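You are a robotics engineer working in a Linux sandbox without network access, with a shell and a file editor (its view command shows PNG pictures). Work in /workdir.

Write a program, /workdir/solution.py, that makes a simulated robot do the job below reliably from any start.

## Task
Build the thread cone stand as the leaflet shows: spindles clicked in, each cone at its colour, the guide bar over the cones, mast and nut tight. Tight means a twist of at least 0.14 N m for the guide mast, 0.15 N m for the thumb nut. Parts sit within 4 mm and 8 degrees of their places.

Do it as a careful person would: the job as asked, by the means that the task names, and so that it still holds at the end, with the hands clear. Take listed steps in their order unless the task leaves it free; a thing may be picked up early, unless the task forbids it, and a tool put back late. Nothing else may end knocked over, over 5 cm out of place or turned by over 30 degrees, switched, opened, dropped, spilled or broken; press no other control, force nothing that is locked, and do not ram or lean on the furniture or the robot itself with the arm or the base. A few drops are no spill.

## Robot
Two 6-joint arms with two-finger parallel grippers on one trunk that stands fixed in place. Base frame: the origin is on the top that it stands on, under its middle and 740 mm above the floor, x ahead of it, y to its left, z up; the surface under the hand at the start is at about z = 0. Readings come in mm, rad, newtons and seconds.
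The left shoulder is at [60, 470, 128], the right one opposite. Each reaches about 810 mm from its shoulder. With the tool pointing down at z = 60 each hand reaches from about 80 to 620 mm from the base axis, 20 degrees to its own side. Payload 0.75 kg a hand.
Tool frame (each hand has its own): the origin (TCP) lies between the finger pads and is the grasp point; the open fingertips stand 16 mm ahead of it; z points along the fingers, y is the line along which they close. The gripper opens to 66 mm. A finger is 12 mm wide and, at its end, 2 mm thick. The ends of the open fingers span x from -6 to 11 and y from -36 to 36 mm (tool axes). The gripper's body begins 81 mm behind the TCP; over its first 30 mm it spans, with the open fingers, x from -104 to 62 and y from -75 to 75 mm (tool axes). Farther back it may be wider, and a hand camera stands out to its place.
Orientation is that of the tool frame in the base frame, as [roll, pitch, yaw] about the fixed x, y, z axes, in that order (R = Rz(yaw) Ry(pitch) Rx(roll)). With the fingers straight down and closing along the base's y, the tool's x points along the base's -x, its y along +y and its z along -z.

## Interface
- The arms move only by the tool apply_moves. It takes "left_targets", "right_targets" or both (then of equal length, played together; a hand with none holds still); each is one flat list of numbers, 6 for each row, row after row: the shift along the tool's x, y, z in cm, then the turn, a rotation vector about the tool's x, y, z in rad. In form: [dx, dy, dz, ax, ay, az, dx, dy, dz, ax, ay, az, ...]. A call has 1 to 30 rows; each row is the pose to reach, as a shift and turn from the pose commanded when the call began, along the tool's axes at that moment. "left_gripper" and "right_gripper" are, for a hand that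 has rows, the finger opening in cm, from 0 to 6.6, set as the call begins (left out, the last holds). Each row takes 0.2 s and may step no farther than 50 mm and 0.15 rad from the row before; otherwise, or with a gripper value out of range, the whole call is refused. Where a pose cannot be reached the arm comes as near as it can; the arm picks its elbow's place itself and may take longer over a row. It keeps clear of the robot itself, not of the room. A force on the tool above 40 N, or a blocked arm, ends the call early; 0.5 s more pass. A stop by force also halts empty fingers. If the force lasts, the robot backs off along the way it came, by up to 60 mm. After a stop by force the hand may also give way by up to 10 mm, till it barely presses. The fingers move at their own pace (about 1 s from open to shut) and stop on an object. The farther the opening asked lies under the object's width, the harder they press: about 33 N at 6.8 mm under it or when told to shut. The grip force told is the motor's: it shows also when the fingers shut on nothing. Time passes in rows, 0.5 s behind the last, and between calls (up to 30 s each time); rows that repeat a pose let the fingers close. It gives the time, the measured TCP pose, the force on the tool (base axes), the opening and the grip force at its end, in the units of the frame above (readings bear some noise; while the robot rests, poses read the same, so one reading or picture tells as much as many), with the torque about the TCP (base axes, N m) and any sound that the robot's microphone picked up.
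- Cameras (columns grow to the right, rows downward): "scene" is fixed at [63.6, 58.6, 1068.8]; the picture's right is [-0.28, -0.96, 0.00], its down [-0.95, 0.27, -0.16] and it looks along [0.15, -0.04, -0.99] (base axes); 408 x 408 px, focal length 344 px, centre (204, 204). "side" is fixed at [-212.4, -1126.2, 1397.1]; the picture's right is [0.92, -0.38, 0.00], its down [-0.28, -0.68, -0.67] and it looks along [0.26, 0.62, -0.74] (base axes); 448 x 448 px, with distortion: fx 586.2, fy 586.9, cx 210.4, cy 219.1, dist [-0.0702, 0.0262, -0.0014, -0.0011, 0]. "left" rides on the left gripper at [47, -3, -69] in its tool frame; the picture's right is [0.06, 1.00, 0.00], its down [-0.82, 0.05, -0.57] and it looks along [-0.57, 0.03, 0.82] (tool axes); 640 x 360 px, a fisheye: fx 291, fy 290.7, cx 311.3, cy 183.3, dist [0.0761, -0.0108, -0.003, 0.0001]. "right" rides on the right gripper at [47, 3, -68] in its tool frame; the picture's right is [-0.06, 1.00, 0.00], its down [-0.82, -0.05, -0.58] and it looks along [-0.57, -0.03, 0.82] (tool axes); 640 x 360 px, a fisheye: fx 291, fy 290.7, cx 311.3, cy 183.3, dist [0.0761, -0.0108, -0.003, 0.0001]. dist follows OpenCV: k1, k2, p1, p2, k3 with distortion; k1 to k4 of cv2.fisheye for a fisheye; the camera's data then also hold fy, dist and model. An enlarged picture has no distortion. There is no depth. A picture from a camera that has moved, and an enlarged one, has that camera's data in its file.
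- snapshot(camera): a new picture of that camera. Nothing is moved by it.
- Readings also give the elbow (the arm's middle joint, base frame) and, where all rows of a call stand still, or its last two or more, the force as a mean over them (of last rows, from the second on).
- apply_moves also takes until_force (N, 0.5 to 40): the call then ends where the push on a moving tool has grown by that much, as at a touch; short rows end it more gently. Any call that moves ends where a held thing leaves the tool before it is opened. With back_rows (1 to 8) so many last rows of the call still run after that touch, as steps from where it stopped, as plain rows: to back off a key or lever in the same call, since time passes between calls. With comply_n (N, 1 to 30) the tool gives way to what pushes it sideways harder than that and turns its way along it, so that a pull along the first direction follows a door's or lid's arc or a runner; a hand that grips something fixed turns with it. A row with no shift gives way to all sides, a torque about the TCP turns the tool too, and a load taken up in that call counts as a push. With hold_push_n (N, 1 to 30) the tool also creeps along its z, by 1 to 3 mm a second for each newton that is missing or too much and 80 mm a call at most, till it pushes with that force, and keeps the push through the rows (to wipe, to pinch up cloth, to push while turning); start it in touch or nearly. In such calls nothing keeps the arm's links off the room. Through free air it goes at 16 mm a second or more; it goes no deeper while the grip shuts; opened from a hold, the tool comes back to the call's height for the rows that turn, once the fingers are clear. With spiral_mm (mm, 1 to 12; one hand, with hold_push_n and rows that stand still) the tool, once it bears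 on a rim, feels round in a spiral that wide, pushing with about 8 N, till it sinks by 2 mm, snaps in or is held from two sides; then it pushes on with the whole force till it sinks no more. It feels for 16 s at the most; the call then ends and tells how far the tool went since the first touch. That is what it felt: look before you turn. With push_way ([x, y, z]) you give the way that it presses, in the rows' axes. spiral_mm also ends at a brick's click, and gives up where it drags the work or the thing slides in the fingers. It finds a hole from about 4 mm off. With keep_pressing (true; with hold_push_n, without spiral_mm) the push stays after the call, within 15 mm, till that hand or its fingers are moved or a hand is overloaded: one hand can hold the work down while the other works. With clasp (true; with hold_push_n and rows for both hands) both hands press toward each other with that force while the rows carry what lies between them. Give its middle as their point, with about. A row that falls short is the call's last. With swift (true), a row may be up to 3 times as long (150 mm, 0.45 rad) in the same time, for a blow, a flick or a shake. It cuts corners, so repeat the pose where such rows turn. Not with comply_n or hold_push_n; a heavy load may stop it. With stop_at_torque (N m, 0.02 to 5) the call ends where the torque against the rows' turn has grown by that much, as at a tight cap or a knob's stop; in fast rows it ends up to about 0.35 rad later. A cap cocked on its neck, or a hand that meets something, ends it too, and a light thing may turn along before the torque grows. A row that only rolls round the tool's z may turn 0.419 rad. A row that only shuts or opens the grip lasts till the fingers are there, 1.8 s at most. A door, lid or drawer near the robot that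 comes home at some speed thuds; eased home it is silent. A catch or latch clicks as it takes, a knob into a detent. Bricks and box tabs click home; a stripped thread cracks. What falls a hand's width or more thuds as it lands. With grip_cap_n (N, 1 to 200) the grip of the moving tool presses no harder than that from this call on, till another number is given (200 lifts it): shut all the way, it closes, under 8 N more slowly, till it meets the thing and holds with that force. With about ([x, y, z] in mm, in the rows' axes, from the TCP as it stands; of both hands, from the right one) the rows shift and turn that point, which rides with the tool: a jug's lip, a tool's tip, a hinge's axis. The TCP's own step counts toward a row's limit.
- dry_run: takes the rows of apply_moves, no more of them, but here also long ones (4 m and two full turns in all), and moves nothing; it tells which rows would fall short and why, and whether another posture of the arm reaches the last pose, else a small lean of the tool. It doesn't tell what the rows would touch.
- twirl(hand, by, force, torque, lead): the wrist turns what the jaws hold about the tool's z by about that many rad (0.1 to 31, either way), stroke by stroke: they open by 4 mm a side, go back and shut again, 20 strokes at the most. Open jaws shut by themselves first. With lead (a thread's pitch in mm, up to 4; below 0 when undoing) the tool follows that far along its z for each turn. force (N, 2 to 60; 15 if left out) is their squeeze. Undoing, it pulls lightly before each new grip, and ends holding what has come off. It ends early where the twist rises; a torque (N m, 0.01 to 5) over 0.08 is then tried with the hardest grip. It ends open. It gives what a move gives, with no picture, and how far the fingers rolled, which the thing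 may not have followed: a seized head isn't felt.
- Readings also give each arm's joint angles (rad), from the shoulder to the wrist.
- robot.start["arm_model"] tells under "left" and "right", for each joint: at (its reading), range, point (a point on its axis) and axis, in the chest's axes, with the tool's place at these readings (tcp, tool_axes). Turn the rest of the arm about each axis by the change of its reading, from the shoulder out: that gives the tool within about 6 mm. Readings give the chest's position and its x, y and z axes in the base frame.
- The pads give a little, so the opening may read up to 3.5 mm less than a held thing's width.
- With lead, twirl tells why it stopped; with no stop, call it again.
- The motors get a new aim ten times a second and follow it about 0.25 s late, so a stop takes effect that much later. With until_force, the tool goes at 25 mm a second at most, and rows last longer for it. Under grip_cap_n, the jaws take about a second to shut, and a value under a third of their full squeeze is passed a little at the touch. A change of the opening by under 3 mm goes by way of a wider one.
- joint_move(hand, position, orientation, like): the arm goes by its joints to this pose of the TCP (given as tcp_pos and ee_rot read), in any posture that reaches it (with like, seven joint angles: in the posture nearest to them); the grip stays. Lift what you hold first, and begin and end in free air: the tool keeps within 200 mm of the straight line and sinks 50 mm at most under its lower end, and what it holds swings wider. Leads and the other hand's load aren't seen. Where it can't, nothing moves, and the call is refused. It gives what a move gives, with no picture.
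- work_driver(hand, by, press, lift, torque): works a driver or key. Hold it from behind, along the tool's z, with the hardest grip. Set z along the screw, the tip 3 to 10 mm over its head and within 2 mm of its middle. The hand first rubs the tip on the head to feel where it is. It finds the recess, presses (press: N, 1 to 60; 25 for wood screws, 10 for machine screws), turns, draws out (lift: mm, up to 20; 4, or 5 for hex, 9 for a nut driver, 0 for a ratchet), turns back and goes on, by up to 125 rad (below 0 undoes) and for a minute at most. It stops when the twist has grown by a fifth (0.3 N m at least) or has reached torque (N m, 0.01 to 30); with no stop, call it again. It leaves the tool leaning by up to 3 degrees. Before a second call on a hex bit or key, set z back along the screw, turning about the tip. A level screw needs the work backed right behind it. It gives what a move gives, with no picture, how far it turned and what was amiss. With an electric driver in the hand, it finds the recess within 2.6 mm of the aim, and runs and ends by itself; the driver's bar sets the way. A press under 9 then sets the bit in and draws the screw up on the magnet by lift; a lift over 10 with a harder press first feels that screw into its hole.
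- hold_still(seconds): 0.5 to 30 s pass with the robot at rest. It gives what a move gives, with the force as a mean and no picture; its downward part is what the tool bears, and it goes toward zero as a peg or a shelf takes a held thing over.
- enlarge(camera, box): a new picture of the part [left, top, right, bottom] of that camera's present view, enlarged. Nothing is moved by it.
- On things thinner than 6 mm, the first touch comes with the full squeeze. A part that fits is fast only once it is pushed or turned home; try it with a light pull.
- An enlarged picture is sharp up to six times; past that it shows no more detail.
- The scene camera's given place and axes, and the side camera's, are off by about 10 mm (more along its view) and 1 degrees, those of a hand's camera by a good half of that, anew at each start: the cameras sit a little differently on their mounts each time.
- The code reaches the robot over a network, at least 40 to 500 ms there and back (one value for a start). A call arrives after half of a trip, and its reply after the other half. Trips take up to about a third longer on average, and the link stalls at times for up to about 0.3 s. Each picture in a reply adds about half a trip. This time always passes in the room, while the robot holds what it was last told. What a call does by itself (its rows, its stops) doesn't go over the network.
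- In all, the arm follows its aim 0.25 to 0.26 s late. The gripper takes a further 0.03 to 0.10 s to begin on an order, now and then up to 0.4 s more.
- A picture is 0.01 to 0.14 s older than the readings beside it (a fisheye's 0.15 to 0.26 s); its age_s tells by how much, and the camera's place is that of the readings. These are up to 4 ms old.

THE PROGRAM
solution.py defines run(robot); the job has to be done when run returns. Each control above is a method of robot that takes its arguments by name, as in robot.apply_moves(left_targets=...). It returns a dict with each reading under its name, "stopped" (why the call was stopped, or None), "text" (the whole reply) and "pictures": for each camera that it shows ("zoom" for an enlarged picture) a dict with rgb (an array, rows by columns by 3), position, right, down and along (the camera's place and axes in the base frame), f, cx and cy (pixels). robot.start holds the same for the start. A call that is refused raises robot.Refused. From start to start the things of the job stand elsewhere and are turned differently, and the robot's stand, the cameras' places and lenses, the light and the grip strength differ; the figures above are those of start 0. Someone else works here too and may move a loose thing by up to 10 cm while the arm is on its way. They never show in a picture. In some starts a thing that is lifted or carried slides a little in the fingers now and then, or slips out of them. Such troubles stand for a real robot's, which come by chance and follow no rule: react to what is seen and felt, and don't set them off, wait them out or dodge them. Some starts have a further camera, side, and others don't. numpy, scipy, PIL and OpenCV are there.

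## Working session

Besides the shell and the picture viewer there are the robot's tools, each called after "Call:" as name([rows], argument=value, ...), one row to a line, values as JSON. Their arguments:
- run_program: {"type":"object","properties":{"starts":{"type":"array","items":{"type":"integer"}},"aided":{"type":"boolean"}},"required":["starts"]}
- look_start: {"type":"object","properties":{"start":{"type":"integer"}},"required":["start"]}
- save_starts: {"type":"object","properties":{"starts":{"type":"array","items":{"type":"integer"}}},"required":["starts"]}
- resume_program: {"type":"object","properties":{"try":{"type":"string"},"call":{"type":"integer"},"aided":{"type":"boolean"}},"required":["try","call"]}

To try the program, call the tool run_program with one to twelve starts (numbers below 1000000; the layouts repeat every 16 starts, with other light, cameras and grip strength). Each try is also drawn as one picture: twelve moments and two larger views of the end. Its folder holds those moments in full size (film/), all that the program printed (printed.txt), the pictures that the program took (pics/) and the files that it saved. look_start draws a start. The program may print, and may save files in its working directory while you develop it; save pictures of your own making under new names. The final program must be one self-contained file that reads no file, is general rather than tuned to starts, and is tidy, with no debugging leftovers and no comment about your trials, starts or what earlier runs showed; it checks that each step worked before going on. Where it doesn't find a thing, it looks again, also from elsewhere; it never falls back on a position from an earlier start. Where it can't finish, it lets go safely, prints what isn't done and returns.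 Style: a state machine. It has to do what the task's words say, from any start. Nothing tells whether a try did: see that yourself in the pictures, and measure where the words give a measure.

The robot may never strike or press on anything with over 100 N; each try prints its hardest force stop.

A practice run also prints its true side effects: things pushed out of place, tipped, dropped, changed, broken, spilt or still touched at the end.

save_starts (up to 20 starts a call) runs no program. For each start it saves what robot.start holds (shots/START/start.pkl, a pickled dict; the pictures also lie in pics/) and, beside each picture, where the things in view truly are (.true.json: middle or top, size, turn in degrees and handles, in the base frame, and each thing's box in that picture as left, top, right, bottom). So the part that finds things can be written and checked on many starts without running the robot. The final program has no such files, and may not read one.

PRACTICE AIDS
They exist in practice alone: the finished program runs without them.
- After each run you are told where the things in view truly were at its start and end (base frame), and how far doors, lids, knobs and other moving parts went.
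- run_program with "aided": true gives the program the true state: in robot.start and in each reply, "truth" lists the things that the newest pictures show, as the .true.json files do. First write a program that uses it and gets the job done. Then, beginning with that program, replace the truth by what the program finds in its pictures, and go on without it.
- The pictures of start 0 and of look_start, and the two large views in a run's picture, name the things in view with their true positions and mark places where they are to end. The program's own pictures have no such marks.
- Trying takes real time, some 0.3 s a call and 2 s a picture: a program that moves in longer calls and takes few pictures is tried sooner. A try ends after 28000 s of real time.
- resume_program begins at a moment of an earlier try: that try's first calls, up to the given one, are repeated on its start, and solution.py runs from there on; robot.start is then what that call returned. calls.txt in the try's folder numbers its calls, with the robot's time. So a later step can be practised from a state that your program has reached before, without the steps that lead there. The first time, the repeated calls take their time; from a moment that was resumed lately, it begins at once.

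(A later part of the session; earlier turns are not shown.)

```bash
cd /workdir; cat src/a_head.py src/b_geom.py src/c_arm.py
```

```text
"""Builds the thread cone stand: mast, spindles, adapters, cones, guide bar and thumb nut.

Lengths are in mm, angles in rad, forces in N. Poses are 4 x 4 matrices.
"""

import re

import cv2
import numpy as np
from scipy.linalg import block_diag
from scipy.ndimage import gaussian_filter1d
from scipy.optimize import least_squares
from scipy.spatial.transform import Rotation

# ---------------------------------------------------------------- the kit

MAT_TOP = 9.0
MAT_HALF = np.array([150.0, 400.0])
MAT_COLOUR = np.array([68.0, 84.0, 68.0])
BASE_TOP = 25.0
BASE_HALF = np.array([50.0, 155.0])
BASE_COLOUR = np.array([135.0, 152.0, 128.0])
SEATS = (118.0, 50.0, -50.0, -118.0)
RACK_HOLES = (-67.5, -22.5, 22.5, 67.5)
THREAD_COLOURS = {"cream": (215, 190, 140), "amber": (205, 140, 40), "red": (125, 35, 45), "black": (42, 38, 35)}


# ---------------------------------------------------------------- geometry

UP = np.array([0.0, 0.0, 1.0])
DOWN = np.diag([-1.0, 1.0, -1.0])


def unit(v):
    v = np.asarray(v, float)
    return v / np.maximum(np.linalg.norm(v, axis=-1, keepdims=True), 1e-12)


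def length(v):
    return np.linalg.norm(v, axis=-1)


def turn(vector):
    """Rotation matrices of rotation vectors."""
    vector = np.array(vector, float)
    return Rotation.from_rotvec(vector.reshape(-1, 3)).as_matrix().reshape(vector.shape + (3,))


def turn_vector(R):
    return Rotation.from_matrix(np.array(R).reshape(-1, 3, 3)).as_rotvec().reshape(R.shape[:-1])


def about(axis, angle):
    """Rotation matrices about a coordinate axis (0, 1 or 2)."""
    angle = np.asarray(angle, float)
    i, j = (axis + 1) % 3, (axis + 2) % 3
    R = np.zeros(angle.shape + (3, 3))
    R[..., axis, axis] = 1
    R[..., i, i] = R[..., j, j] = np.cos(angle)
    R[..., j, i] = np.sin(angle)
    R[..., i, j] = -np.sin(angle)
    return R


def pose(R=np.eye(3), p=(0, 0, 0)):
    R, p = np.asarray(R, float), np.asarray(p, float)
    T = np.zeros(np.broadcast_shapes(R.shape[:-2], p.shape[:-1]) + (4, 4))
    T[..., :3, :3], T[..., :3, 3], T[..., 3, 3] = R, p, 1
    return T


def inverse(T):
    Rt = np.swapaxes(T[..., :3, :3], -1, -2)
    return pose(Rt, -(Rt @ T[..., :3, 3:])[..., 0])


def carry(T, points):
    """Points (n, 3), or a single point, carried by one pose or by a stack of poses."""
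    points = np.asarray(points, float)
    if points.ndim == 1:
        return T[..., :3, :3] @ points + T[..., :3, 3]
    return points @ np.swapaxes(T[..., :3, :3], -1, -2) + T[..., None, :3, 3]


def shifted(T, shift):
    return pose(T[..., :3, :3], T[..., :3, 3] + shift)


def backed(T, distance):
    """The tool's pose drawn back along its fingers."""
    return T @ pose(p=-distance * UP)


def nudged(T, x):
    """T shifted by x[:3] and turned about its own origin by x[3:], both in world axes."""
    x = np.asarray(x, float)
    return pose(turn(x[..., 3:]) @ T[..., :3, :3], T[..., :3, 3] + x[..., :3])


def difference(A, B):
    """The x for which nudged(B, x) is A."""
    R = A[..., :3, :3] @ np.swapaxes(B[..., :3, :3], -1, -2)
    return np.concatenate([A[..., :3, 3] - B[..., :3, 3], turn_vector(R)], -1)


def blend(A, B, share):
    return nudged(A, np.multiply.outer(share, difference(B, A)))


def flat_pose(x, y, yaw, z=0.0):
    return pose(about(2, yaw), (x, y, z))


def yaw_of(T):
    return np.arctan2(T[1, 0], T[0, 0])


def axis_pose(foot, axis):
    """The pose at foot whose z is axis, turned no more than that needs."""
    axis = unit(axis)
    hinge = np.cross(UP, axis)
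    hinge = unit(hinge) if length(hinge) > 1e-9 else np.array([1.0, 0.0, 0.0])
    return pose(turn(hinge * np.arccos(np.clip(axis[2], -1, 1))), foot)


def tilt_of(T):
    return np.arccos(np.clip(T[..., 2, 2], -1, 1))


def grid(*axes):
    return np.stack(np.meshgrid(*axes, indexing="ij"), -1).reshape(-1, len(axes)).astype(float)


def span(half, step):
    n = int(round(half / step))
    return np.arange(-n, n + 1) * step


def nearest_rotation(M):
    u, _, v = np.linalg.svd(M)
    return u @ v


def sample(image, uv):
    """The image's values at an array of pixel positions."""
    flat = np.asarray(uv, np.float32).reshape(-1, 2)
    count = len(flat)
    maps = np.zeros((count // 1024 + 1, 1024, 2), np.float32)
    maps.reshape(-1, 2)[:count] = flat
    values = cv2.remap(image, maps, None, cv2.INTER_LINEAR, borderMode=cv2.BORDER_REPLICATE)
    return values.reshape((-1,) + image.shape[2:])[:count].reshape(uv.shape[:-1] + image.shape[2:])


def summit(before, peak, after):
    """Where the parabola through three equally spaced values peaks, in steps from the middle."""
    return np.clip(0.5 * (before - after) / np.minimum(before - 2 * peak + after, -1e-9), -1, 1)


class View:
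    """A picture with its lens and its pose (x right, y down, z along the view)."""

    def __init__(self, picture):
        self.rgb = np.asarray(picture["rgb"], np.float32)
        self.size = np.array(self.rgb.shape[1::-1])
        self.focal = np.array([picture["f"], picture.get("fy", picture["f"])], float)
        self.centre = np.array([picture["cx"], picture["cy"]], float)
        self.fisheye = np.array(picture["dist"], float) if picture.get("model") == "fisheye" else None
        axes = np.column_stack([picture[name] for name in ("right", "down", "along")])
        self.told = pose(nearest_rotation(axes), picture["position"])
        self.T = self.told
        self.cache = {}
        self.hand = None
        self.covers = []

    @property
    def eye(self):
        return self.T[:3, 3]

    def project(self, points, T=None):
        T = self.T if T is None else T
        return self.lens((np.asarray(points, float) - T[:3, 3]) @ T[:3, :3])

    def lens(self, local):
        if self.fisheye is None:
            return local[..., :2] / np.maximum(local[..., 2:], 1e-3) * self.focal + self.centre
        off = np.maximum(np.hypot(local[..., 0], local[..., 1]), 1e-9)
        bent = self.bend(np.minimum(np.arctan2(off, local[..., 2]), 1.6))
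        return local[..., :2] * (bent / off)[..., None] * self.focal + self.centre

    def bend(self, angle):
        return angle * np.polyval(np.r_[self.fisheye[::-1], 1], angle ** 2)

    def rays(self, uv):
        xy = (np.asarray(uv, float) - self.centre) / self.focal
        if self.fisheye is None:
            local = np.concatenate([xy, np.ones_like(xy[..., :1])], -1)
        else:
            angles = np.linspace(0, 1.5, 300)
            angle = np.interp(length(xy), self.bend(angles), angles)[..., None]
            local = np.concatenate([unit(xy) * np.sin(angle), np.cos(angle)], -1)
        return unit(local) @ self.T[:3, :3].T

    def on_level(self, uv, z):
        rays = self.rays(uv)
        return self.eye + rays * ((z - self.eye[2]) / np.minimum(rays[..., 2:], -1e-3))

    def inside(self, uv, margin=0.0):
        return ((uv >= margin) & (uv <= self.size - 1 - margin)).all(-1)

    def hidden(self, points):
        """Whether the fingers of the camera's own hand, or one of the covering solids, hide the points."""
        hidden = fingers_hide(*self.hand, self.eye, points) if self.hand else np.zeros(len(points), bool)
        sight = unit(points - self.eye)
        for shape, T in self.covers:
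            near = ~hidden & (length(np.cross(sight, carry(T, shape.middle) - self.eye)) < shape.reach + 1)
            if near.any():
                hidden[near] = shape.hides(carry(inverse(T), self.eye), carry(inverse(T), points[near]), 0.3)
        return hidden

    def scale(self, point):
        """Pixels to a millimetre at that point."""
        return self.focal[0] / length(point - self.eye)

    def from_above(self, T, x, y):
        """The picture laid on the x-y plane of T, at the given coordinates (rows, columns)."""
        uv = self.project(carry(T, grid(x, y, [0.0]))).reshape(len(x), len(y), 2)
        return sample(self.rgb, uv), self.inside(uv)


# ---------------------------------------------------------------- arms

class Trouble(Exception):
    """A step did not work out; the state machine looks again and decides anew."""


class Linkage:
    """Nominal kinematics of one arm. Angles: base, shoulder, elbow, roll, pitch, spin."""

    JOINTS = [0, 1, 3, 4, 5, 6]

    def __init__(self, model, chest):
        points = np.array(model["point"], float)[self.JOINTS] + chest
        axes = np.array(model["axis"], float)[self.JOINTS]
        tcp = np.array(model["tcp"], float) + chest
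        self.shoulder, elbow, wrist = points[1], points[2], points[4]
        self.upper, self.fore, self.hand = length(elbow - self.shoulder), length(wrist - elbow), length(tcp - wrist)
        self.sign = np.ones(6)
        self.sign[[0, 3, 5]] = np.sign([axes[0, 2], axes[3] @ (wrist - elbow), axes[5] @ (tcp - wrist)])
        q = np.array(model["at"])[self.JOINTS] * self.sign
        outward = (elbow - self.shoulder) @ about(2, q[0])
        self.crank = np.arctan2(outward[0], outward[2]) - q[1]
        self.limits = np.sort(np.array(model["range"], float)[self.JOINTS] * self.sign[:, None], axis=1)
        self.start = pose(nearest_rotation(np.array(model["tool_axes"], float).T), tcp)

    def forward(self, q):
        """The tool's pose, the elbow and the wrist."""
        base = about(2, q[..., 0])
        elbow = self.shoulder + (base @ about(1, q[..., 1] + self.crank))[..., 2] * self.upper
        fore = base @ about(1, q[..., 1] + q[..., 2])
        wrist = elbow + fore[..., 2] * self.fore
        R = fore @ about(2, q[..., 3]) @ about(1, q[..., 4]) @ about(2, q[..., 5])
        return pose(R, wrist + R[..., 2] * self.hand), elbow, wrist

    def backward(self, T):
        w = T[..., :3, 3] - T[..., :3, 2] * self.hand - self.shoulder
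        out = np.hypot(w[..., 0], w[..., 1])
        cosine = (out ** 2 + w[..., 2] ** 2 - self.upper ** 2 - self.fore ** 2) / (2 * self.upper * self.fore)
        bend = np.arccos(np.clip(cosine, -1, 1))
        lift = np.arctan2(out, w[..., 2]) - np.arctan2(self.fore * np.sin(bend), self.upper + self.fore * np.cos(bend))
        base = np.arctan2(w[..., 1], w[..., 0])
        M = np.swapaxes(about(2, base) @ about(1, lift + bend), -1, -2) @ T[..., :3, :3]
        return np.stack([base, lift - self.crank, bend + self.crank, np.arctan2(M[..., 1, 2], M[..., 0, 2]),
                         np.arccos(np.clip(M[..., 2, 2], -1, 1)), np.arctan2(M[..., 2, 1], -M[..., 2, 0])], -1)

    def jacobian(self, q):
        """How the tool shifts and turns (rows) with each joint (columns)."""
        moved = self.forward(q + 1e-5 * np.eye(6))[0]
        return difference(moved, self.forward(q)[0]).T / 1e-5

    def weight(self, q):
        """Rough torques of the arm's own weight on each joint, in N m."""
        T, elbow, wrist = self.forward(q)
        base = about(2, q[..., 0])
        fore = unit(wrist - elbow)
        pitch = (base @ about(1, q[..., 1] + q[..., 2]) @ about(2, q[..., 3]))[..., 1]
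        masses = [(0.8, (self.shoulder + elbow) / 2), (0.7, (elbow + wrist) / 2), (0.75, carry(T, [-15, 0, -105]))]
        joints = [(base[..., 1], self.shoulder, 0), (base[..., 1], elbow, 1), (fore, wrist, 2), (pitch, wrist, 2)]
        torques = np.zeros(q.shape)
        for k, (axis, origin, first) in enumerate(joints):
            for mass, middle in masses[first:]:
                torques[..., k + 1] += (np.cross(middle - origin, -0.00981 * mass * UP) * axis).sum(-1)
        return torques

    def slack(self, q):
        """How far (rad) a posture stays from the joints' limits and from the singular postures."""
        room = np.minimum(q - self.limits[:, 0], self.limits[:, 1] - q).min(-1)
        return np.minimum(room, np.minimum(q[..., 2] - self.crank - 0.12, q[..., 4] - 0.12))


class Calibration:
    """Where tool and camera truly are for given readings, learnt from located pictures.

    Parameters: joint offsets (6), sag under weight (4), shift and tilt of the arm's foot (5),
    shift and turn of the camera on its mount (6).
    """

    SPREAD = np.r_[[0.04, 0.03, 0.03, 0.05, 0.05, 0.06], [0.002, 0.004, 0.008, 0.008],
                   [25, 25, 8, 0.004, 0.004], [8, 6, 8, 0.012, 0.012, 0.012]]
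    USUAL = np.r_[np.zeros(6), [0, -0.002, -0.005, -0.004], np.zeros(11)]
    SCATTER = np.r_[[0.25] * 3, [0.0007] * 3]

    def __init__(self, linkage, camera):
        self.linkage = linkage
        self.told_mount = inverse(linkage.start) @ camera
        self.theta = self.USUAL.copy()
        self.cov = np.diag(self.SPREAD ** 2)
        self.sightings = []
        self.mount_sighting = None

    def foot(self, theta):
        shoulder = pose(p=self.linkage.shoulder)
        return nudged(shoulder, np.r_[theta[10:15], 0]) @ inverse(shoulder)

    def bias(self, q, theta):
        return theta[:6] + np.r_[0, theta[6:10], 0] * self.linkage.weight(q)

    def tool(self, q, theta=None):
        theta = self.theta if theta is None else theta
        return self.foot(theta) @ self.linkage.forward(q + self.bias(q, theta))[0]

    def mount(self, theta=None):
        return nudged(self.told_mount, (self.theta if theta is None else theta)[15:])

    def camera(self, q, theta=None):
        return self.tool(q, theta) @ self.mount(theta)

    def posture(self, T):
        """The readings at which the tool truly has the pose T."""
        q = self.linkage.backward(inverse(self.foot(self.theta)) @ T)
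        return q - self.bias(q - self.theta[:6], self.theta)

    def doubt(self, q):
        """Covariance of the camera's predicted pose."""
        here = self.camera(q)
        J = np.array([difference(self.camera(q, self.theta + step), here) for step in np.diag(self.SPREAD) * 1e-3])
        J = J.T / (self.SPREAD * 1e-3)
        return J @ self.cov @ J.T + np.diag((2 * self.SCATTER) ** 2)

    @staticmethod
    def root(information, scatter):
        capped = information - information @ np.linalg.solve(information + np.diag(scatter ** -2.0), information)
        values, vectors = np.linalg.eigh((capped + capped.T) / 2)
        return (vectors * np.sqrt(np.maximum(values, 0))).T

    def learn_mount(self, mount, information):
        self.mount_sighting = (mount, self.root(information, np.r_[[0.15] * 3, [0.002] * 3]))
        self.refit()

    def learn(self, q, camera, information):
        """Takes in a located picture; it replaces an older one from nearly the same posture."""
        self.sightings = [s for s in self.sightings if np.abs(s[0] - q).max() > 0.08]
        self.sightings.append((q, camera, self.root(information, self.SCATTER)))
        self.refit()

    def refit(self):
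        def misfits(theta):
            rows = []
            if self.sightings:
                q, cameras, roots = (np.array(column) for column in zip(*self.sightings))
                rows.append((roots @ difference(self.camera(q, theta), cameras)[..., None])[..., 0])
            if self.mount_sighting:
                mount, root = self.mount_sighting
                rows.append([root @ difference(self.mount(theta), mount)])
            return np.concatenate(rows)

        for repeat in range(4):
            r = misfits(self.theta)
            J = np.stack([misfits(self.theta + step) - r for step in np.diag(self.SPREAD) * 1e-4], -1) / 1e-4
            trust = 1 / np.sqrt(1 + (r ** 2).sum(1) / 20) if repeat else np.ones(len(r))
            J, r = (J * trust[:, None, None]).reshape(-1, len(self.theta)), (r * trust[:, None]).ravel()
            H = J.T @ J + np.eye(len(self.theta))
            self.theta = self.theta - np.linalg.solve(H, J.T @ r + (self.theta - self.USUAL) / self.SPREAD) * self.SPREAD
        self.cov = np.linalg.inv(H) * np.outer(self.SPREAD, self.SPREAD)


class Link:
    """The connection to the robot; it keeps the newest readings."""

    def __init__(self, robot):
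        self.robot = robot
        self.readings = robot.start
        self.heard = []

    def call(self, control, **arguments):
        try:
            reply = getattr(self.robot, control)(**arguments)
        except self.robot.Refused as refusal:
            raise Trouble(f"{control} was refused: {refusal}") from refusal
        if "time_s" in reply:
            self.readings = reply
            self.heard += re.findall(r"\w+", str(reply.get("heard") or ""))
        return reply

    def picture(self, camera, box=None):
        if box is None:
            return View(self.call("snapshot", camera=camera)["pictures"][camera])
        return View(self.call("enlarge", camera=camera, box=[int(round(edge)) for edge in box])["pictures"]["zoom"])


class Arm:
    """One arm: moves to true poses, making up for the joints' lag behind their commands."""

    READING_NOISE = np.r_[[0.12] * 3, [0.0009] * 3, [0.0005] * 6]

    def __init__(self, link, side):
        start = link.robot.start
        self.link, self.side = link, side
        self.linkage = Linkage(start["arm_model"][side], np.array(start["chest position"], float))
        self.lens = View(start["pictures"][side])
        self.calibration = Calibration(self.linkage, self.lens.told)
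        self.correction = np.eye(4)
        self.learnt_lag = np.zeros((2, 6))
        self.newest = (None, None)
        self.trail = []
        self.forget_command()

    def read(self, name):
        return np.array(self.link.readings[f"{self.side}_{name}"], float)

    @property
    def q(self):
        """The posture: the joints' coarse readings, refined by the tool's."""
        if self.newest[0] is not self.link.readings:
            q = self.read("joint angles")[Linkage.JOINTS] * self.linkage.sign
            told = pose(Rotation.from_euler("xyz", self.read("ee_rot")).as_matrix(), self.read("tcp_pos"))
            misfit = np.r_[difference(told, self.linkage.forward(q)[0]), np.zeros(6)] / self.READING_NOISE
            J = np.r_[self.linkage.jacobian(q), np.eye(6)] / self.READING_NOISE[:, None]
            self.newest = (self.link.readings, q + np.linalg.lstsq(J, misfit, rcond=None)[0])
        return self.newest[1].copy()

    @property
    def width(self):
        return float(self.read("width"))

    @property
    def force(self):
        return self.read("wrist_force")

    @property
    def tool(self):
        return self.tool_at(self.q)

    def tool_at(self, q):
        return self.correction @ self.calibration.tool(q)

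    def posture(self, T):
        return self.calibration.posture(inverse(self.correction) @ T)

    def lag(self, q):
        """Command minus reading, for each joint when it moves backward (row 0) and forward (row 1)."""
        load = self.linkage.weight(q)
        back = np.array([-3.5, -13.0 - 5.7 * load[1], -11.0, -4.0, -5.0, -6.0])
        forth = np.array([3.5, 3.0 - 1.2 * load[1], 2.0, 4.0, 7.0, 6.0])
        return np.array([back, forth]) / 1000 + self.learnt_lag

    def forget_command(self):
        """After the robot has moved by its own rules, the command is only roughly known."""
        self.middle = self.lag(self.q).mean(0)
        self.command = self.q + self.middle
        self.command_known = False

    def renew_command(self):
        """Sets the command anew where the arm stands. Only for free air."""
        self.forget_command()
        T = self.linkage.forward(self.command)[0]
        self.link.call("joint_move", hand=self.side, position=T[:3, 3].tolist(),
                       orientation=Rotation.from_matrix(T[:3, :3]).as_euler("xyz").tolist(),
                       like=np.insert(self.command * self.linkage.sign, 2, 0).tolist())
        self.command_known = True

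    def send(self, commands, grip=None, rest=1, **options):
        """Plays joint commands as rows, in as many calls as that takes. False if it was stopped."""
        rows = []
        for aim in commands:
            last = rows[-1] if rows else self.command
            step = difference(self.linkage.forward(aim)[0], self.linkage.forward(last)[0])
            pieces = int(max(length(step[:3]) / 44, length(step[3:]) / (0.135 if (aim - last)[:5].any() else 0.4))) + 1
            rows += [last + (aim - last) * (i + 1) / pieces for i in range(pieces)]
        rows += [rows[-1] if rows else self.command] * rest
        for first in range(0, len(rows), 30):
            batch = np.array(rows[first:first + 30])
            steps = inverse(self.linkage.forward(self.command)[0]) @ self.linkage.forward(batch)[0]
            targets = np.c_[steps[:, :3, 3] / 10, turn_vector(steps[:, :3, :3])]
            arguments = {f"{self.side}_targets": targets.ravel().tolist(), **options}
            if grip is not None and first == 0:
                arguments[f"{self.side}_gripper"] = float(np.clip(grip / 10, 0, 6.6))
            reply = self.link.call("apply_moves", **arguments)
            self.command = batch[-1]
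            if reply["stopped"]:
                self.forget_command()
                return False
        return True

    def follow(self, path, grip=None, free=True, **options):
        """Runs through postures (as read). In free air, what is left over at the end teaches the lag."""
        at = self.q
        commands, command, heading = [], self.command, np.zeros(6, int)
        for q in path:
            moves = np.abs(q - at) > 0.0018
            heading = np.where(moves, np.sign(q - at), heading).astype(int)
            at = np.where(moves | (heading * (q - at) > 0), q, at)
            back, forth = self.lag(q)
            command = np.select([heading > 0, heading < 0], [at + forth, at + back], command)
            commands.append(command)
        self.play(commands, grip=grip, **options)
        if free and self.command_known:
            for joint in np.nonzero(heading)[0]:
                self.learnt_lag[int(heading[joint] > 0), joint] += 0.4 * np.clip((at - self.q)[joint], -0.01, 0.01)
        lag = self.lag(self.q)
        self.middle = lag.mean(0)
        if free:
            self.middle = np.where(heading, (self.middle + self.command - self.q - heading * (lag[1] - lag[0]) / 2) / 2, self.middle)

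    def line(self, T, step=12.0):
        """Postures on the straight way to the pose T."""
        way = difference(T, self.tool)
        count = int(max(length(way[:3]) / step, length(way[3:]) / 0.1)) + 1
        return self.posture(blend(self.tool, T, np.arange(1, count + 1) / count))

    def glide(self, T, step=12.0, **options):
        path = self.line(T, step)
        if self.linkage.slack(path).min() < 0 or np.abs(np.diff(np.r_[[self.q], path], axis=0)).max() > 0.6:
            raise Trouble(f"the {self.side} arm cannot reach there")
        self.follow(path, **options)

    def levers(self, point):
        """How a point, given in the tool's frame, shifts (rows) with each joint (columns)."""
        J = self.linkage.jacobian(self.q)
        return J[:3] + np.cross(J[3:].T, self.tool[:3, :3] @ point).T

    def play(self, commands, **options):
        if not self.send(commands, **options):
            raise Trouble(f"the {self.side} arm was stopped: {self.link.readings['stopped']}")

    def steer(self, point, shift):
        """One small step that shifts a point sideways. Only base and elbow move: the other joints stick and jump."""
        q, joints = self.q, [0, 2]
        J = self.levers(point)[:2, joints]
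        step = 0.8 * np.linalg.solve(J.T @ J + 40 ** 2 * np.eye(2), J.T @ shift)
        back, forth = self.lag(q)[:, joints]
        way = np.clip(step * length(J.T) / 0.5, -1, 1)
        command = self.command.copy()
        command[joints] = (q + self.middle)[joints] + step + 0.38 * way * (forth - back)
        self.play([command], rest=0)
        self.middle[joints] += 0.5 * np.clip(step - (self.q - q)[joints], -0.003, 0.003)

    def sink(self, point, distance):
        """Lowers a point by the shoulder alone and tells how far it went. What is missing presses, with 2 N a mm."""
        q, before = self.q, carry(self.tool, point)[2]
        aim = q[1] + self.lag(q)[1, 1] - distance / self.levers(point)[2, 1]
        rows = np.tile(self.command, (int(distance / 3) + 2, 1))
        rows[:, 1] = np.linspace(self.command[1], aim, len(rows) + 1)[1:]
        self.play(rows)
        return before - carry(self.tool, point)[2]

    def spin(self, angle, step=0.38, **options):
        """Turns the last joint alone to that angle. False if it was stopped."""
        command = self.command
        rows = np.tile(command, (int(abs(angle - command[5]) / step) + 1, 1))
        rows[:, 5] = np.linspace(command[5], angle, len(rows) + 1)[1:]
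        done = self.send(rows, **options)
        self.command[:5] = command[:5]
        return done

    def fingers(self, opening):
        self.play([], grip=opening, rest=3)
```

```bash
cd /workdir; cat src/d_locate.py src/e_fingers.py src/f_room.py
```

```text
# ---------------------------------------------------------------- locating a camera by the base and the mat

class Edges:
    """Short straight edge pieces. Seen from above, each is brighter to the left of its run."""

    def __init__(self, lines):
        pieces = []
        for a, b, kind, channel, step in lines:
            a, b = np.array(a, float), np.array(b, float)
            n = max(1, round(length(b - a) / step))
            pieces += [(a + (b - a) * (i + 0.1) / n, a + (b - a) * (i + 0.9) / n, kind, channel) for i in range(n)]
        self.a, self.b, self.kind, self.channel = (np.array(column) for column in zip(*pieces))


def outline(x0, x1, y0, y1, z, inset=0.0):
    """The four sides of a rectangle, counter-clockwise, each shortened by inset at both ends."""
    corners = np.array([(x1, y0, z), (x1, y1, z), (x0, y1, z), (x0, y0, z)], float)
    sides = zip(corners, np.roll(corners, -1, 0))
    return [(a + unit(b - a) * inset, b - unit(b - a) * inset) for a, b in sides]


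def base_edges():
    lines = [(a, b, "base", 1, 14) for a, b in outline(-BASE_HALF[0], BASE_HALF[0], -BASE_HALF[1], BASE_HALF[1], BASE_TOP)]
    lines += [(a, b, "label", -1, 12) for y in SEATS for a, b in outline(-44.4, -31.6, y - 19.4, y + 19.4, BASE_TOP, 2.5)]
    return Edges(lines)


def mat_edges():
    lines = [(b, a, "mat", 0, 20) for a, b in outline(-149.0, 149.0, -398.4, 398.4, MAT_TOP)]
    lines += [((x, -380, MAT_TOP), (x, 380, MAT_TOP), "grid", 1, 20) for x in (np.arange(14) - 6.5) * 19.96]
    lines += [((-130, y, MAT_TOP), (130, y, MAT_TOP), "grid", 1, 20) for y in np.arange(-19, 20) * 19.975]
    return Edges(lines)


def base_picture(per_mm, margin=20):
    """The base from above as logarithmic colours; the labels are left blank, their frames drawn."""
    k = 8
    half = BASE_HALF + margin
    image = np.full((int(2 * half[0] * k), int(2 * half[1] * k), 3), (68, 84, 68), np.float32)

    def paint(x0, x1, y0, y1, colour):
        image[int((x0 + half[0]) * k):int((x1 + half[0]) * k), int((y0 + half[1]) * k):int((y1 + half[1]) * k)] = colour

    paint(-BASE_HALF[0], BASE_HALF[0], -BASE_HALF[1], BASE_HALF[1], BASE_COLOUR)
    for y, colour in zip(SEATS, THREAD_COLOURS.values()):
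        paint(-45, -31, y - 20, y + 20, (215, 205, 185))
        paint(-44.3, -31.7, y - 19.3, y + 19.3, colour)
        cv2.circle(image, (int((y + half[1]) * k), int(half[0] * k)), int(3.3 * k), (35, 42, 35), -1)
    image = cv2.resize(image, None, fx=per_mm / k, fy=per_mm / k, interpolation=cv2.INTER_AREA)
    return np.log(cv2.GaussianBlur(image, (0, 0), max(0.7, 0.6 * per_mm)) + 20)


def cells(half, per_mm):
    return (np.arange(int(round(2 * half * per_mm))) + 0.5) / per_mm - half


class Bench:
    """The mat and the stand's base. Their edges tell where a camera truly is."""

    MARKS = ([(0, y, 9, 9) for y in SEATS] + [(-38, y + end, 11, 12) for y in SEATS for end in (-16, 16)]
             + [(x, y, 12, 12) for x in (-50, 50) for y in (-155, 155)])

    def __init__(self):
        self.base = self.mat = None
        self.base_edges, self.mat_edges = base_edges(), mat_edges()
        self.pictures = {per_mm: base_picture(per_mm) for per_mm in (0.25, 1, 2)}

    def search_base(self, view, around, reach, angles):
        """The best match for the whole base near a flat pose, and its score."""
        best = (-1.0, around)
        x, y = cells(BASE_HALF[0] + 20 + reach, 0.25), cells(BASE_HALF[1] + 20 + reach, 0.25)
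        for angle in angles:
            T = around @ flat_pose(0, 0, angle)
            image = np.log(view.from_above(shifted(T, BASE_TOP * UP), x, y)[0] + 20)
            match = cv2.matchTemplate(image, self.pictures[0.25], cv2.TM_CCOEFF_NORMED)
            i, j = np.unravel_index(match.argmax(), match.shape)
            if match[i, j] > best[0]:
                best = (match[i, j], T @ flat_pose(4 * i - reach, 4 * j - reach, 0))
        return best

    def marks(self, view, base, reach, per_mm):
        """Holes, label ends and corners of the base that show clearly: their places and pixels."""
        top = shifted(base, BASE_TOP * UP)
        half = (BASE_HALF + 20).astype(int)
        image = np.log(view.from_above(top, cells(half[0] + reach, per_mm), cells(half[1] + reach, per_mm))[0] + 20)
        places, pixels = [], []
        for x, y, a, b in self.MARKS:
            r0, r1, c0, c1 = np.array([x - a + half[0], x + a + half[0], y - b + half[1], y + b + half[1]]).astype(int) * per_mm
            extra = 2 * reach * per_mm
            match = cv2.matchTemplate(image[r0:r1 + extra, c0:c1 + extra], self.pictures[per_mm][r0:r1, c0:c1],
                                      cv2.TM_CCOEFF_NORMED)
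            i, j = np.unravel_index(match.argmax(), match.shape)
            if match[i, j] > 0.78 and 0 < i < extra and 0 < j < extra:
                found = np.array([i + summit(*match[i - 1:i + 2, j]), j + summit(*match[i, j - 1:j + 2])]) / per_mm - reach
                places.append((x, y, BASE_TOP))
                pixels.append(view.project(carry(top, [x + found[0], y + found[1], 0])))
        return np.array(places).reshape(-1, 3), np.array(pixels).reshape(-1, 2)

    def fit_marks(self, view, spread):
        """Moves the view onto the base's marks, from up to a few centimetres off."""
        prior, x = view.T, np.zeros(6)
        for reach, per_mm, noise in ((24, 1, 3.0), (8, 2, 1.0)):
            places, pixels = self.marks(view, self.base, reach, per_mm)
            if len(places) < 5:
                view.T = prior
                return False
            points = carry(self.base, places)
            x = least_squares(lambda x: np.r_[(view.project(points, nudged(prior, x)) - pixels).ravel() / noise, x / spread],
                              x, loss="cauchy", x_scale=spread).x
            view.T = nudged(prior, x)
        return True

    def base_colour(self, view):
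        """The base's colour in this picture, as a logarithm; from the mat if the base is out of view."""
        for T, points, gain in ((self.base, grid(span(25, 6) + 8, span(145, 10), [BASE_TOP]), 1.0),
                                (self.mat, grid(span(140, 10), span(390, 10), [MAT_TOP]), BASE_COLOUR / MAT_COLOUR)):
            if T is None:
                continue
            uv = view.project(carry(T, points))
            colours = sample(view.rgb, uv[view.inside(uv, 2)]) + 2
            green = colours[(colours[:, 1] > 1.03 * colours[:, 0]) & (colours[:, 1] > 35)]
            if len(green) > 25:
                green = green[green[:, 1] > 0.75 * np.percentile(green[:, 1], 90 if T is self.base else 55)]
                return np.log(np.median(green, 0) * gain)
        return np.log(BASE_COLOUR)

    def measure(self, view, T, edges, reach, reference):
        """Where the edge pieces show: their middles, the pixels found and the normals in the picture."""
        run = np.linspace(0, 1, 11)[None, :, None]
        points = carry(T, edges.a[:, None] * (1 - run) + edges.b[:, None] * run)
        middles, uv = points[:, 5], view.project(points)
        sight = unit(middles - view.eye)
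        is_grid = edges.kind == "grid"
        usable = view.inside(uv, reach + 4).all(1) & (sight @ view.T[:3, 2] > 0.3) & (sight[:, 2] < -0.3)
        usable &= length(uv[:, -1] - uv[:, 0]) > np.where(is_grid, 10, 4)
        for height in (0, BASE_TOP - MAT_TOP):
            local = carry(inverse(self.base), middles + sight * height / np.minimum(sight[:, 2:], -0.1))
            usable &= ~(is_grid & (np.abs(local[:, :2]) < BASE_HALF + 8).all(1))
        middles, uv, kind, channel = middles[usable], uv[usable], edges.kind[usable], edges.channel[usable]
        rows = np.arange(len(uv))
        normals = unit(uv[:, -1] - uv[:, 0]) @ np.array([[0.0, -1.0], [1.0, 0.0]])
        if not len(rows):
            return middles, uv[:, 5], normals
        offsets = span(reach + 4, 0.5)
        patches = sample(view.rgb, uv[:, :, None] + normals[:, None, None] * offsets[:, None])
        profiles = patches.mean(1)
        slopes = 2 * gaussian_filter1d(profiles, 1.6, axis=1, order=1)
        ridges = -4 * gaussian_filter1d(profiles[..., 1], 2.0, axis=1, order=2, truncate=6)
        inward = profiles[:, -3:].mean(1) - profiles[:, :3].mean(1)
        response = np.select([kind[:, None] == "grid", kind[:, None] == "label"],
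                             [ridges, (slopes * unit(inward)[:, None]).sum(-1)], slopes[rows, :, channel])
        j = response[:, 8:-8].argmax(1) + 8
        before, peak, after = response[rows, j - 1], response[rows, j], response[rows, j + 1]
        found = uv[:, 5] + normals * (offsets[j] + 0.5 * summit(before, peak, after))[:, None]
        right, left = (np.log(profiles[rows, j + side] + 2) - reference for side in (-6, 6))
        even = np.all([patches[rows, :, j + side, 1].std(1) < 0.1 * profiles[rows, j + side, 1] for side in (-6, 6)], 0)

        def green(colour, darkest, brightest):
            return (colour[:, 1] - colour[:, 0] > -0.05) & (colour[:, 1] > darkest) & (colour[:, 1] < brightest)

        fits = np.select(
            [kind == "base", kind == "mat", kind == "grid"],
            [green(left, -0.4, 0.3) & green(right, -1.2, -0.2) & even,
             green(right, -1.1, -0.3) & (left[:, 0] - right[:, 0] > 0.3) & even,
             green(left, -1.1, -0.3) & green(right, -1.1, -0.3) & even & (np.abs(left - right)[:, 1] < 0.04) & (peak > 0.6)],
            green(right, -0.4, 0.3) & even & (peak > 10))
        good = fits & (peak > before) & (peak >= after)
        return middles[good], found[good], normals[good]

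    def fit_edges(self, view, doubt, base_doubt=0.05, reaches=(7, 4, 2.5)):
        """Refines the view's pose from a prediction with covariance doubt. The base may have slid
        on the mat by base_doubt (mm). Gives the information gained, the base's pose and the number
        of pieces that agree on the base and on the mat."""
        prior, base_prior, x = view.T, self.base, np.zeros(9)
        firmness = block_diag(np.linalg.inv(doubt), np.diag(np.array([base_doubt, base_doubt, base_doubt / 150]) ** -2.0))
        steps = np.diag([1e-2] * 3 + [1e-5] * 3 + [1e-2, 1e-2, 1e-5])
        base = base_prior
        for reach in reaches:
            reference = self.base_colour(view)
            sets = [self.measure(view, base, self.base_edges, reach, reference)]
            if self.mat is not None:
                sets.append(self.measure(view, self.mat, self.mat_edges, reach, reference))
            points, found, normals = (np.concatenate(column) for column in zip(*sets))
            on_base = np.arange(len(points)) < len(sets[0][0])
            local = carry(inverse(base), points)

            def misfits(x):
                now = np.where(on_base[:, None], carry(base_prior @ flat_pose(*x[6:]), local), points)
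                return ((view.project(now, nudged(prior, x[:6])) - found) * normals).sum(1)

            r = misfits(x)
            J = np.stack([(misfits(x + step) - r) / step.max() for step in steps], 1)
            noise = np.where(on_base, 0.7, 1.0) * max(0.16 * reach, 0.4)
            change, trust = np.zeros(9), np.ones(len(r))
            for _ in range(10):
                weighted = J * (trust / noise ** 2)[:, None]
                change = -np.linalg.solve(weighted.T @ J + firmness, weighted.T @ r + firmness @ x)
                trust = 1 / (1 + ((r + J @ change) / (2 * noise)) ** 2) ** 2
            x = x + change
            view.T, base = nudged(prior, x[:6]), base_prior @ flat_pose(*x[6:])
        agree = trust > 0.4
        return (weighted.T @ J)[:6, :6], base, int((agree & on_base).sum()), int((agree & ~on_base).sum())

    def find_mat(self, view):
        """The mat's pose from the outline of the green area round the base."""
        x, y = cells(440, 0.5), cells(640, 0.5)
        image, shown = view.from_above(shifted(self.base, MAT_TOP * UP), x, y)
        colour = np.log(cv2.GaussianBlur(image, (0, 0), 1) + 2) - self.base_colour(view)
        green = shown & (colour[..., 1] - colour[..., 0] > -0.04) & (colour[..., 1] > -1.1)
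        green = cv2.morphologyEx(green.astype(np.uint8), cv2.MORPH_OPEN, np.ones((5, 5), np.uint8))
        count, labels, stats, _ = cv2.connectedComponentsWithStats(green)
        if count < 2:
            return None
        i, j = np.nonzero(labels == 1 + stats[1:, cv2.CC_STAT_AREA].argmax())
        middle, sides, angle = cv2.minAreaRect(np.c_[x[i], y[j]].astype(np.float32))
        if abs(max(sides) - 2 * MAT_HALF[1]) > 30 or abs(min(sides) - 2 * MAT_HALF[0]) > 25:
            return None
        yaw = (np.radians(angle) + (np.pi / 2 if sides[0] > sides[1] else 0) + np.pi / 2) % np.pi - np.pi / 2
        return self.base @ flat_pose(*middle, yaw)


# ---------------------------------------------------------------- locating a hand's camera by its own fingers

FINGER_OUTLINE = np.array([(14.6, 15.0, -15.0), (8.7, 1.4, 15.3), (8.55, -0.1, 15.4), (-1.3, -0.1, 15.2), (-23.2, 6.0, -45.0)])


def finger_points(opening):
    """Points on the outline of both fingers, and for each a neighbour to whose right the finger lies."""
    points, neighbours = [], []
    for side in (-1, 1):
        corners = (FINGER_OUTLINE + [0, opening / 2, 0]) * [1, side, 1]
        for k, count in ((0, 10), (2, 5), (3, 14)):
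            a, b = corners[k], corners[k + 1]
            run = a + (b - a) * np.linspace(0.2, 0.85, count)[:, None]
            points.append(run)
            neighbours.append(run - side * unit(b - a))
    return np.concatenate(points), np.concatenate(neighbours)


def fit_mount(calibration, shots):
    """Teaches the calibration the camera's place on the hand, from (view, opening) pairs."""
    prior, x = calibration.mount(), np.zeros(6)
    spread = np.r_[[4.0] * 3, [0.03] * 3]
    for reach in (20, 10, 4, 2):
        found = []
        for view, opening in shots:
            points, neighbours = finger_points(opening)
            uv = view.project(points, nudged(prior, x))
            normals = unit(view.project(neighbours, nudged(prior, x)) - uv) @ np.array([[0.0, -1.0], [1.0, 0.0]])
            offsets = span(reach + 3, 0.5)
            profiles = sample(view.rgb, uv[:, None] + normals[:, None] * offsets[:, None]).mean(-1)
            slopes = gaussian_filter1d(profiles, 1.6, axis=1, order=1)
            dark = np.percentile(view.rgb.mean(-1), 12) + 14
            j = (slopes[:, 6:-6] * (profiles[:, :-12] < dark)).argmax(1) + 6
            rows = np.arange(len(j))
            good = (slopes[rows, j] > 2) & (profiles[rows, j - 6] < dark) & view.inside(uv, reach)
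            shift = offsets[j] + 0.5 * summit(*(slopes[rows, j + k] for k in (-1, 0, 1)))
            found.append((view, points[good], (uv + normals * shift[:, None])[good], normals[good]))

        def misfits(x):
            rows = [((view.project(points, nudged(prior, x)) - pixels) * normals).sum(1) for view, points, pixels, normals in found]
            return np.r_[np.concatenate(rows) / max(0.15 * reach, 0.4), x / spread]

        fit = least_squares(misfits, x, loss="cauchy", x_scale=spread)
        x = fit.x
    if (np.abs(fit.fun) < 2).sum() < 25 * len(shots):
        raise Trouble("the fingers do not show clearly")
    calibration.learn_mount(nudged(prior, x), fit.jac.T @ fit.jac)


# ---------------------------------------------------------------- keeping clear of things

def block(T, half, round_=False):
    """An obstacle: a box, or a cylinder along z, with its middle at T."""
    return inverse(T), np.array(half, float), round_


def post(x, y, radius, top):
    return block(flat_pose(x, y, 0, top / 2), (radius, radius, top / 2), True)


def hand_balls(opening):
    """Balls (x, y, z, radius) that fill the hand, with some margin everywhere but at the fingertips."""
    balls = []
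    for z in (14, 10, 5, -2, -10, -20, -32, -45, -55, -68):
        back, front, inner, outer = (np.interp(-z, (-15, 15, 45, 55, 68), values) for values in
                                     ((-1.5, -12, -23, -26, -17), (8.7, 15, 26, 31, 24), (0, 3, 6, 7, 7), (1.5, 15, 27, 28, 28)))
        radius = 0.55 * (outer - inner)
        balls += [(x, side * (opening + inner + outer) / 2, z, radius)
                  for x in np.linspace(back + 0.8 * radius, front - 0.8 * radius, 4) for side in (-1, 1)]
    balls += [(x, y, -91, 17) for x in (-6, 21) for y in np.linspace(-63, 63, 8)]
    balls += [(40, 0, -81, 16), (54, 0, -81, 16), (-26, -12, -98, 13), (-26, 12, -98, 13)]
    balls += [(x, y, z + 0.4 * (-90 - x), 22) for x in (-90, -57) for y in (-11, 11) for z in (-124, -152, -180)]
    balls += [(0, 0, z, 38) for z in (-135, -165, -200)]
    balls = np.array(balls, float)
    balls[:, 3] += np.clip((5 - balls[:, 2]) / 15, 0, 3)
    return balls


def gaps(blocks, balls):
    """The least distance to any block for each set of balls (..., n, 4)."""
    points, radii = balls[..., :3].reshape(-1, 3).astype(np.float32), balls[..., 3].ravel()
    least = np.full(len(points), 60.0)
    for T, half, round_ in blocks:
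        local = np.abs(points @ T[:3, :3].T.astype(np.float32) + T[:3, 3].astype(np.float32))
        near = np.nonzero((local[:, 0] < half[0] + 90) & (local[:, 1] < half[1] + 90) & (local[:, 2] < half[2] + 90))[0]
        out = local[near] - half
        if round_:
            out = np.c_[np.hypot(local[near, 0], local[near, 1]) - half[0], out[:, 2]]
        distance = length(np.maximum(out, 0)) + np.minimum(out.max(1, initial=-1e9), 0)
        least[near] = np.minimum(least[near], distance - radii[near])
    return least.reshape(balls.shape[:-1]).min(-1)


def placed(T, balls):
    points = carry(T, balls[:, :3])
    return np.concatenate([points, np.broadcast_to(balls[:, 3:], points.shape[:-1] + (1,))], -1)


class Mover:
    """Plans free ways for one arm among a list of blocks."""

    def __init__(self, arm, blocks, opening, load=None):
        self.arm, self.blocks = arm, blocks
        self.balls = hand_balls(opening) if load is None else np.r_[hand_balls(opening), load]

    def body(self, q):
        """Balls that fill the hand, its load and the forearm in these postures."""
        _, elbow, wrist = self.arm.linkage.forward(q + self.arm.calibration.theta[:6])
        fore = elbow[..., None, :] + (wrist - elbow)[..., None, :] * np.linspace(0, 0.9, 7)[:, None]
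        fore = np.concatenate([fore + self.arm.calibration.theta[10:13], np.full(fore.shape[:-1] + (1,), 45.0)], -1)
        return np.concatenate([placed(self.arm.tool_at(q), self.balls), fore], -2)

    def clearance(self, q):
        return gaps(self.blocks, self.body(q))

    def rate(self, poses, least=0.8):
        """A cost for each of n short runs of poses (n, k, 4, 4); infinite if it is out of reach or blocked."""
        q = self.arm.posture(poses)
        reached = (self.arm.linkage.slack(q).min(1) > 0.07) & (np.abs(np.diff(q, axis=1)).max((1, 2), initial=0) < 0.7)
        room = np.full(len(q), -np.inf)
        if reached.any():
            room[reached] = self.clearance(q[reached]).min(1)
        _, _, elbow, roll, pitch, spin = np.moveaxis(np.abs(q), -1, 0)
        strain = 25 * np.maximum(1.15 - elbow, 0) + 4 * roll + 25 * np.maximum(0.6 - pitch, 0) + 5 * np.maximum(spin - 2.4, 0)
        return np.where(room > least, strain.max(1) + 60 / (2 + np.clip(room, 0, 25)), np.inf)

    def between(self, a, b, step=14.0):
        """Postures from a (left out) to b, about step apart."""
        probe = self.arm.linkage.forward(a + (b - a) * np.linspace(0, 1, 6)[:, None])[0]
        extremes = self.balls[np.r_[self.balls[:, :3].argmin(0), self.balls[:, :3].argmax(0)], :3]
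        way = length(np.diff(carry(probe, extremes), axis=0)).max(1).sum()
        count = int(max(way / step, np.abs(b - a).max() / (step / 220))) + 1
        return a + (b - a) * (np.arange(1, count + 1) / count)[:, None]

    def raised(self, q, height, inward=0.0, back=0.0, aside=0.0):
        T = backed(self.arm.linkage.forward(q)[0], back)
        toward = unit((self.arm.linkage.shoulder - T[:3, 3]) * [1, 1, 0])
        lifted = self.arm.linkage.backward(shifted(T, height * UP + inward * toward + aside * np.cross(UP, toward)))
        lifted[2] = max(lifted[2], self.arm.linkage.crank + 0.25)
        return np.clip(lifted, *(self.arm.linkage.limits + [0.05, -0.05]).T)

    def exits(self, q, roundabout):
        """Short runs of postures that lead from q up and away."""
        lifts = [(30, 0, 0), (65, 0, 0), (0, 0, 60), (65, 40, 0), (110, 0, 0), (60, 0, 70), (110, 70, 0),
                 (160, 40, 0), (160, 120, 0), (120, 40, 80), (220, 150, 0)]
        detours = np.random.default_rng(0).uniform((0, -40, 0, -80), (70, 120, 50, 80), (50, 4)) if roundabout else lifts[1:5]
        firsts = [self.raised(q, *detour) for detour in detours]
        runs = [[q]] + [[q, self.raised(q, *lift)] for lift in lifts] + [[q, first, self.raised(first, 140, 100)] for first in firsts]
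        return runs + [[q, *self.arm.trail[skip:skip + 2]] for skip in (0, 1) if roundabout]

    def effort(self, way):
        """Long ways count against a route, and so does travel low over the table."""
        tcp = self.arm.linkage.forward(np.array(way))[0][:, :3, 3]
        steps, low = np.diff(tcp, axis=0), np.maximum(170 - np.minimum(tcp[1:, 2], tcp[:-1, 2]), 0)
        turning = np.abs(np.diff(way, axis=0))[:, 3:].max(1)
        return (length(steps) + 40 + 30 * turning + (length(steps[:, :2]) + 60 * turning) * low / 40).sum()

    def route(self, goal):
        """Corner postures of a free way to the goal; near its ends the margin shrinks to what is there."""
        ends = np.array([self.arm.q, goal])
        poses, room = self.arm.linkage.forward(ends)[0], self.clearance(ends)
        legs = {}

        def free(way, margin):
            for a, b in zip(way, way[1:]):
                key = (a.tobytes(), b.tobytes())
                if key not in legs:
                    path = self.between(a, b)
                    away = difference(self.arm.linkage.forward(path)[0][:, None], poses)
                    legs[key] = self.clearance(path), length(away[..., :3]) + 100 * length(away[..., 3:])
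                clearance, away = legs[key]
                if (clearance < np.minimum((room - 2 + 0.006 * margin * away).min(1), margin)).any():
                    return False
            return True

        for margin, roundabout in ((22, False), (13, False), (13, True), (6, True)):
            outs, ins = ([run for run in self.exits(q, roundabout) if free(run, margin)] for q in ends)
            for way in sorted((out + run[::-1] for out in outs for run in ins), key=self.effort)[:250]:
                if free(way, margin):
                    return way
        raise Trouble(f"the {self.arm.side} arm finds no free way")

    def go(self, goal, grip=None, pace=40.0):
        """Travels to a posture, slowly where things are near, and pauses at the corners."""
        corners, rows = self.route(goal), []
        for a, b in zip(corners, corners[1:]):
            fine = self.between(a, b, 4.0)
            speed = np.clip(self.clearance(fine), 10, pace)
            speed = np.minimum(speed, 12 + 2.5 * np.minimum(np.arange(len(fine)), np.arange(len(fine))[::-1]))
            clock = np.floor(np.cumsum(4.0 / speed))
            rows += list(fine[:-1][np.diff(clock) > 0]) + [b, b]
        self.arm.trail = corners[::-1]
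        self.arm.follow(rows, grip)
```

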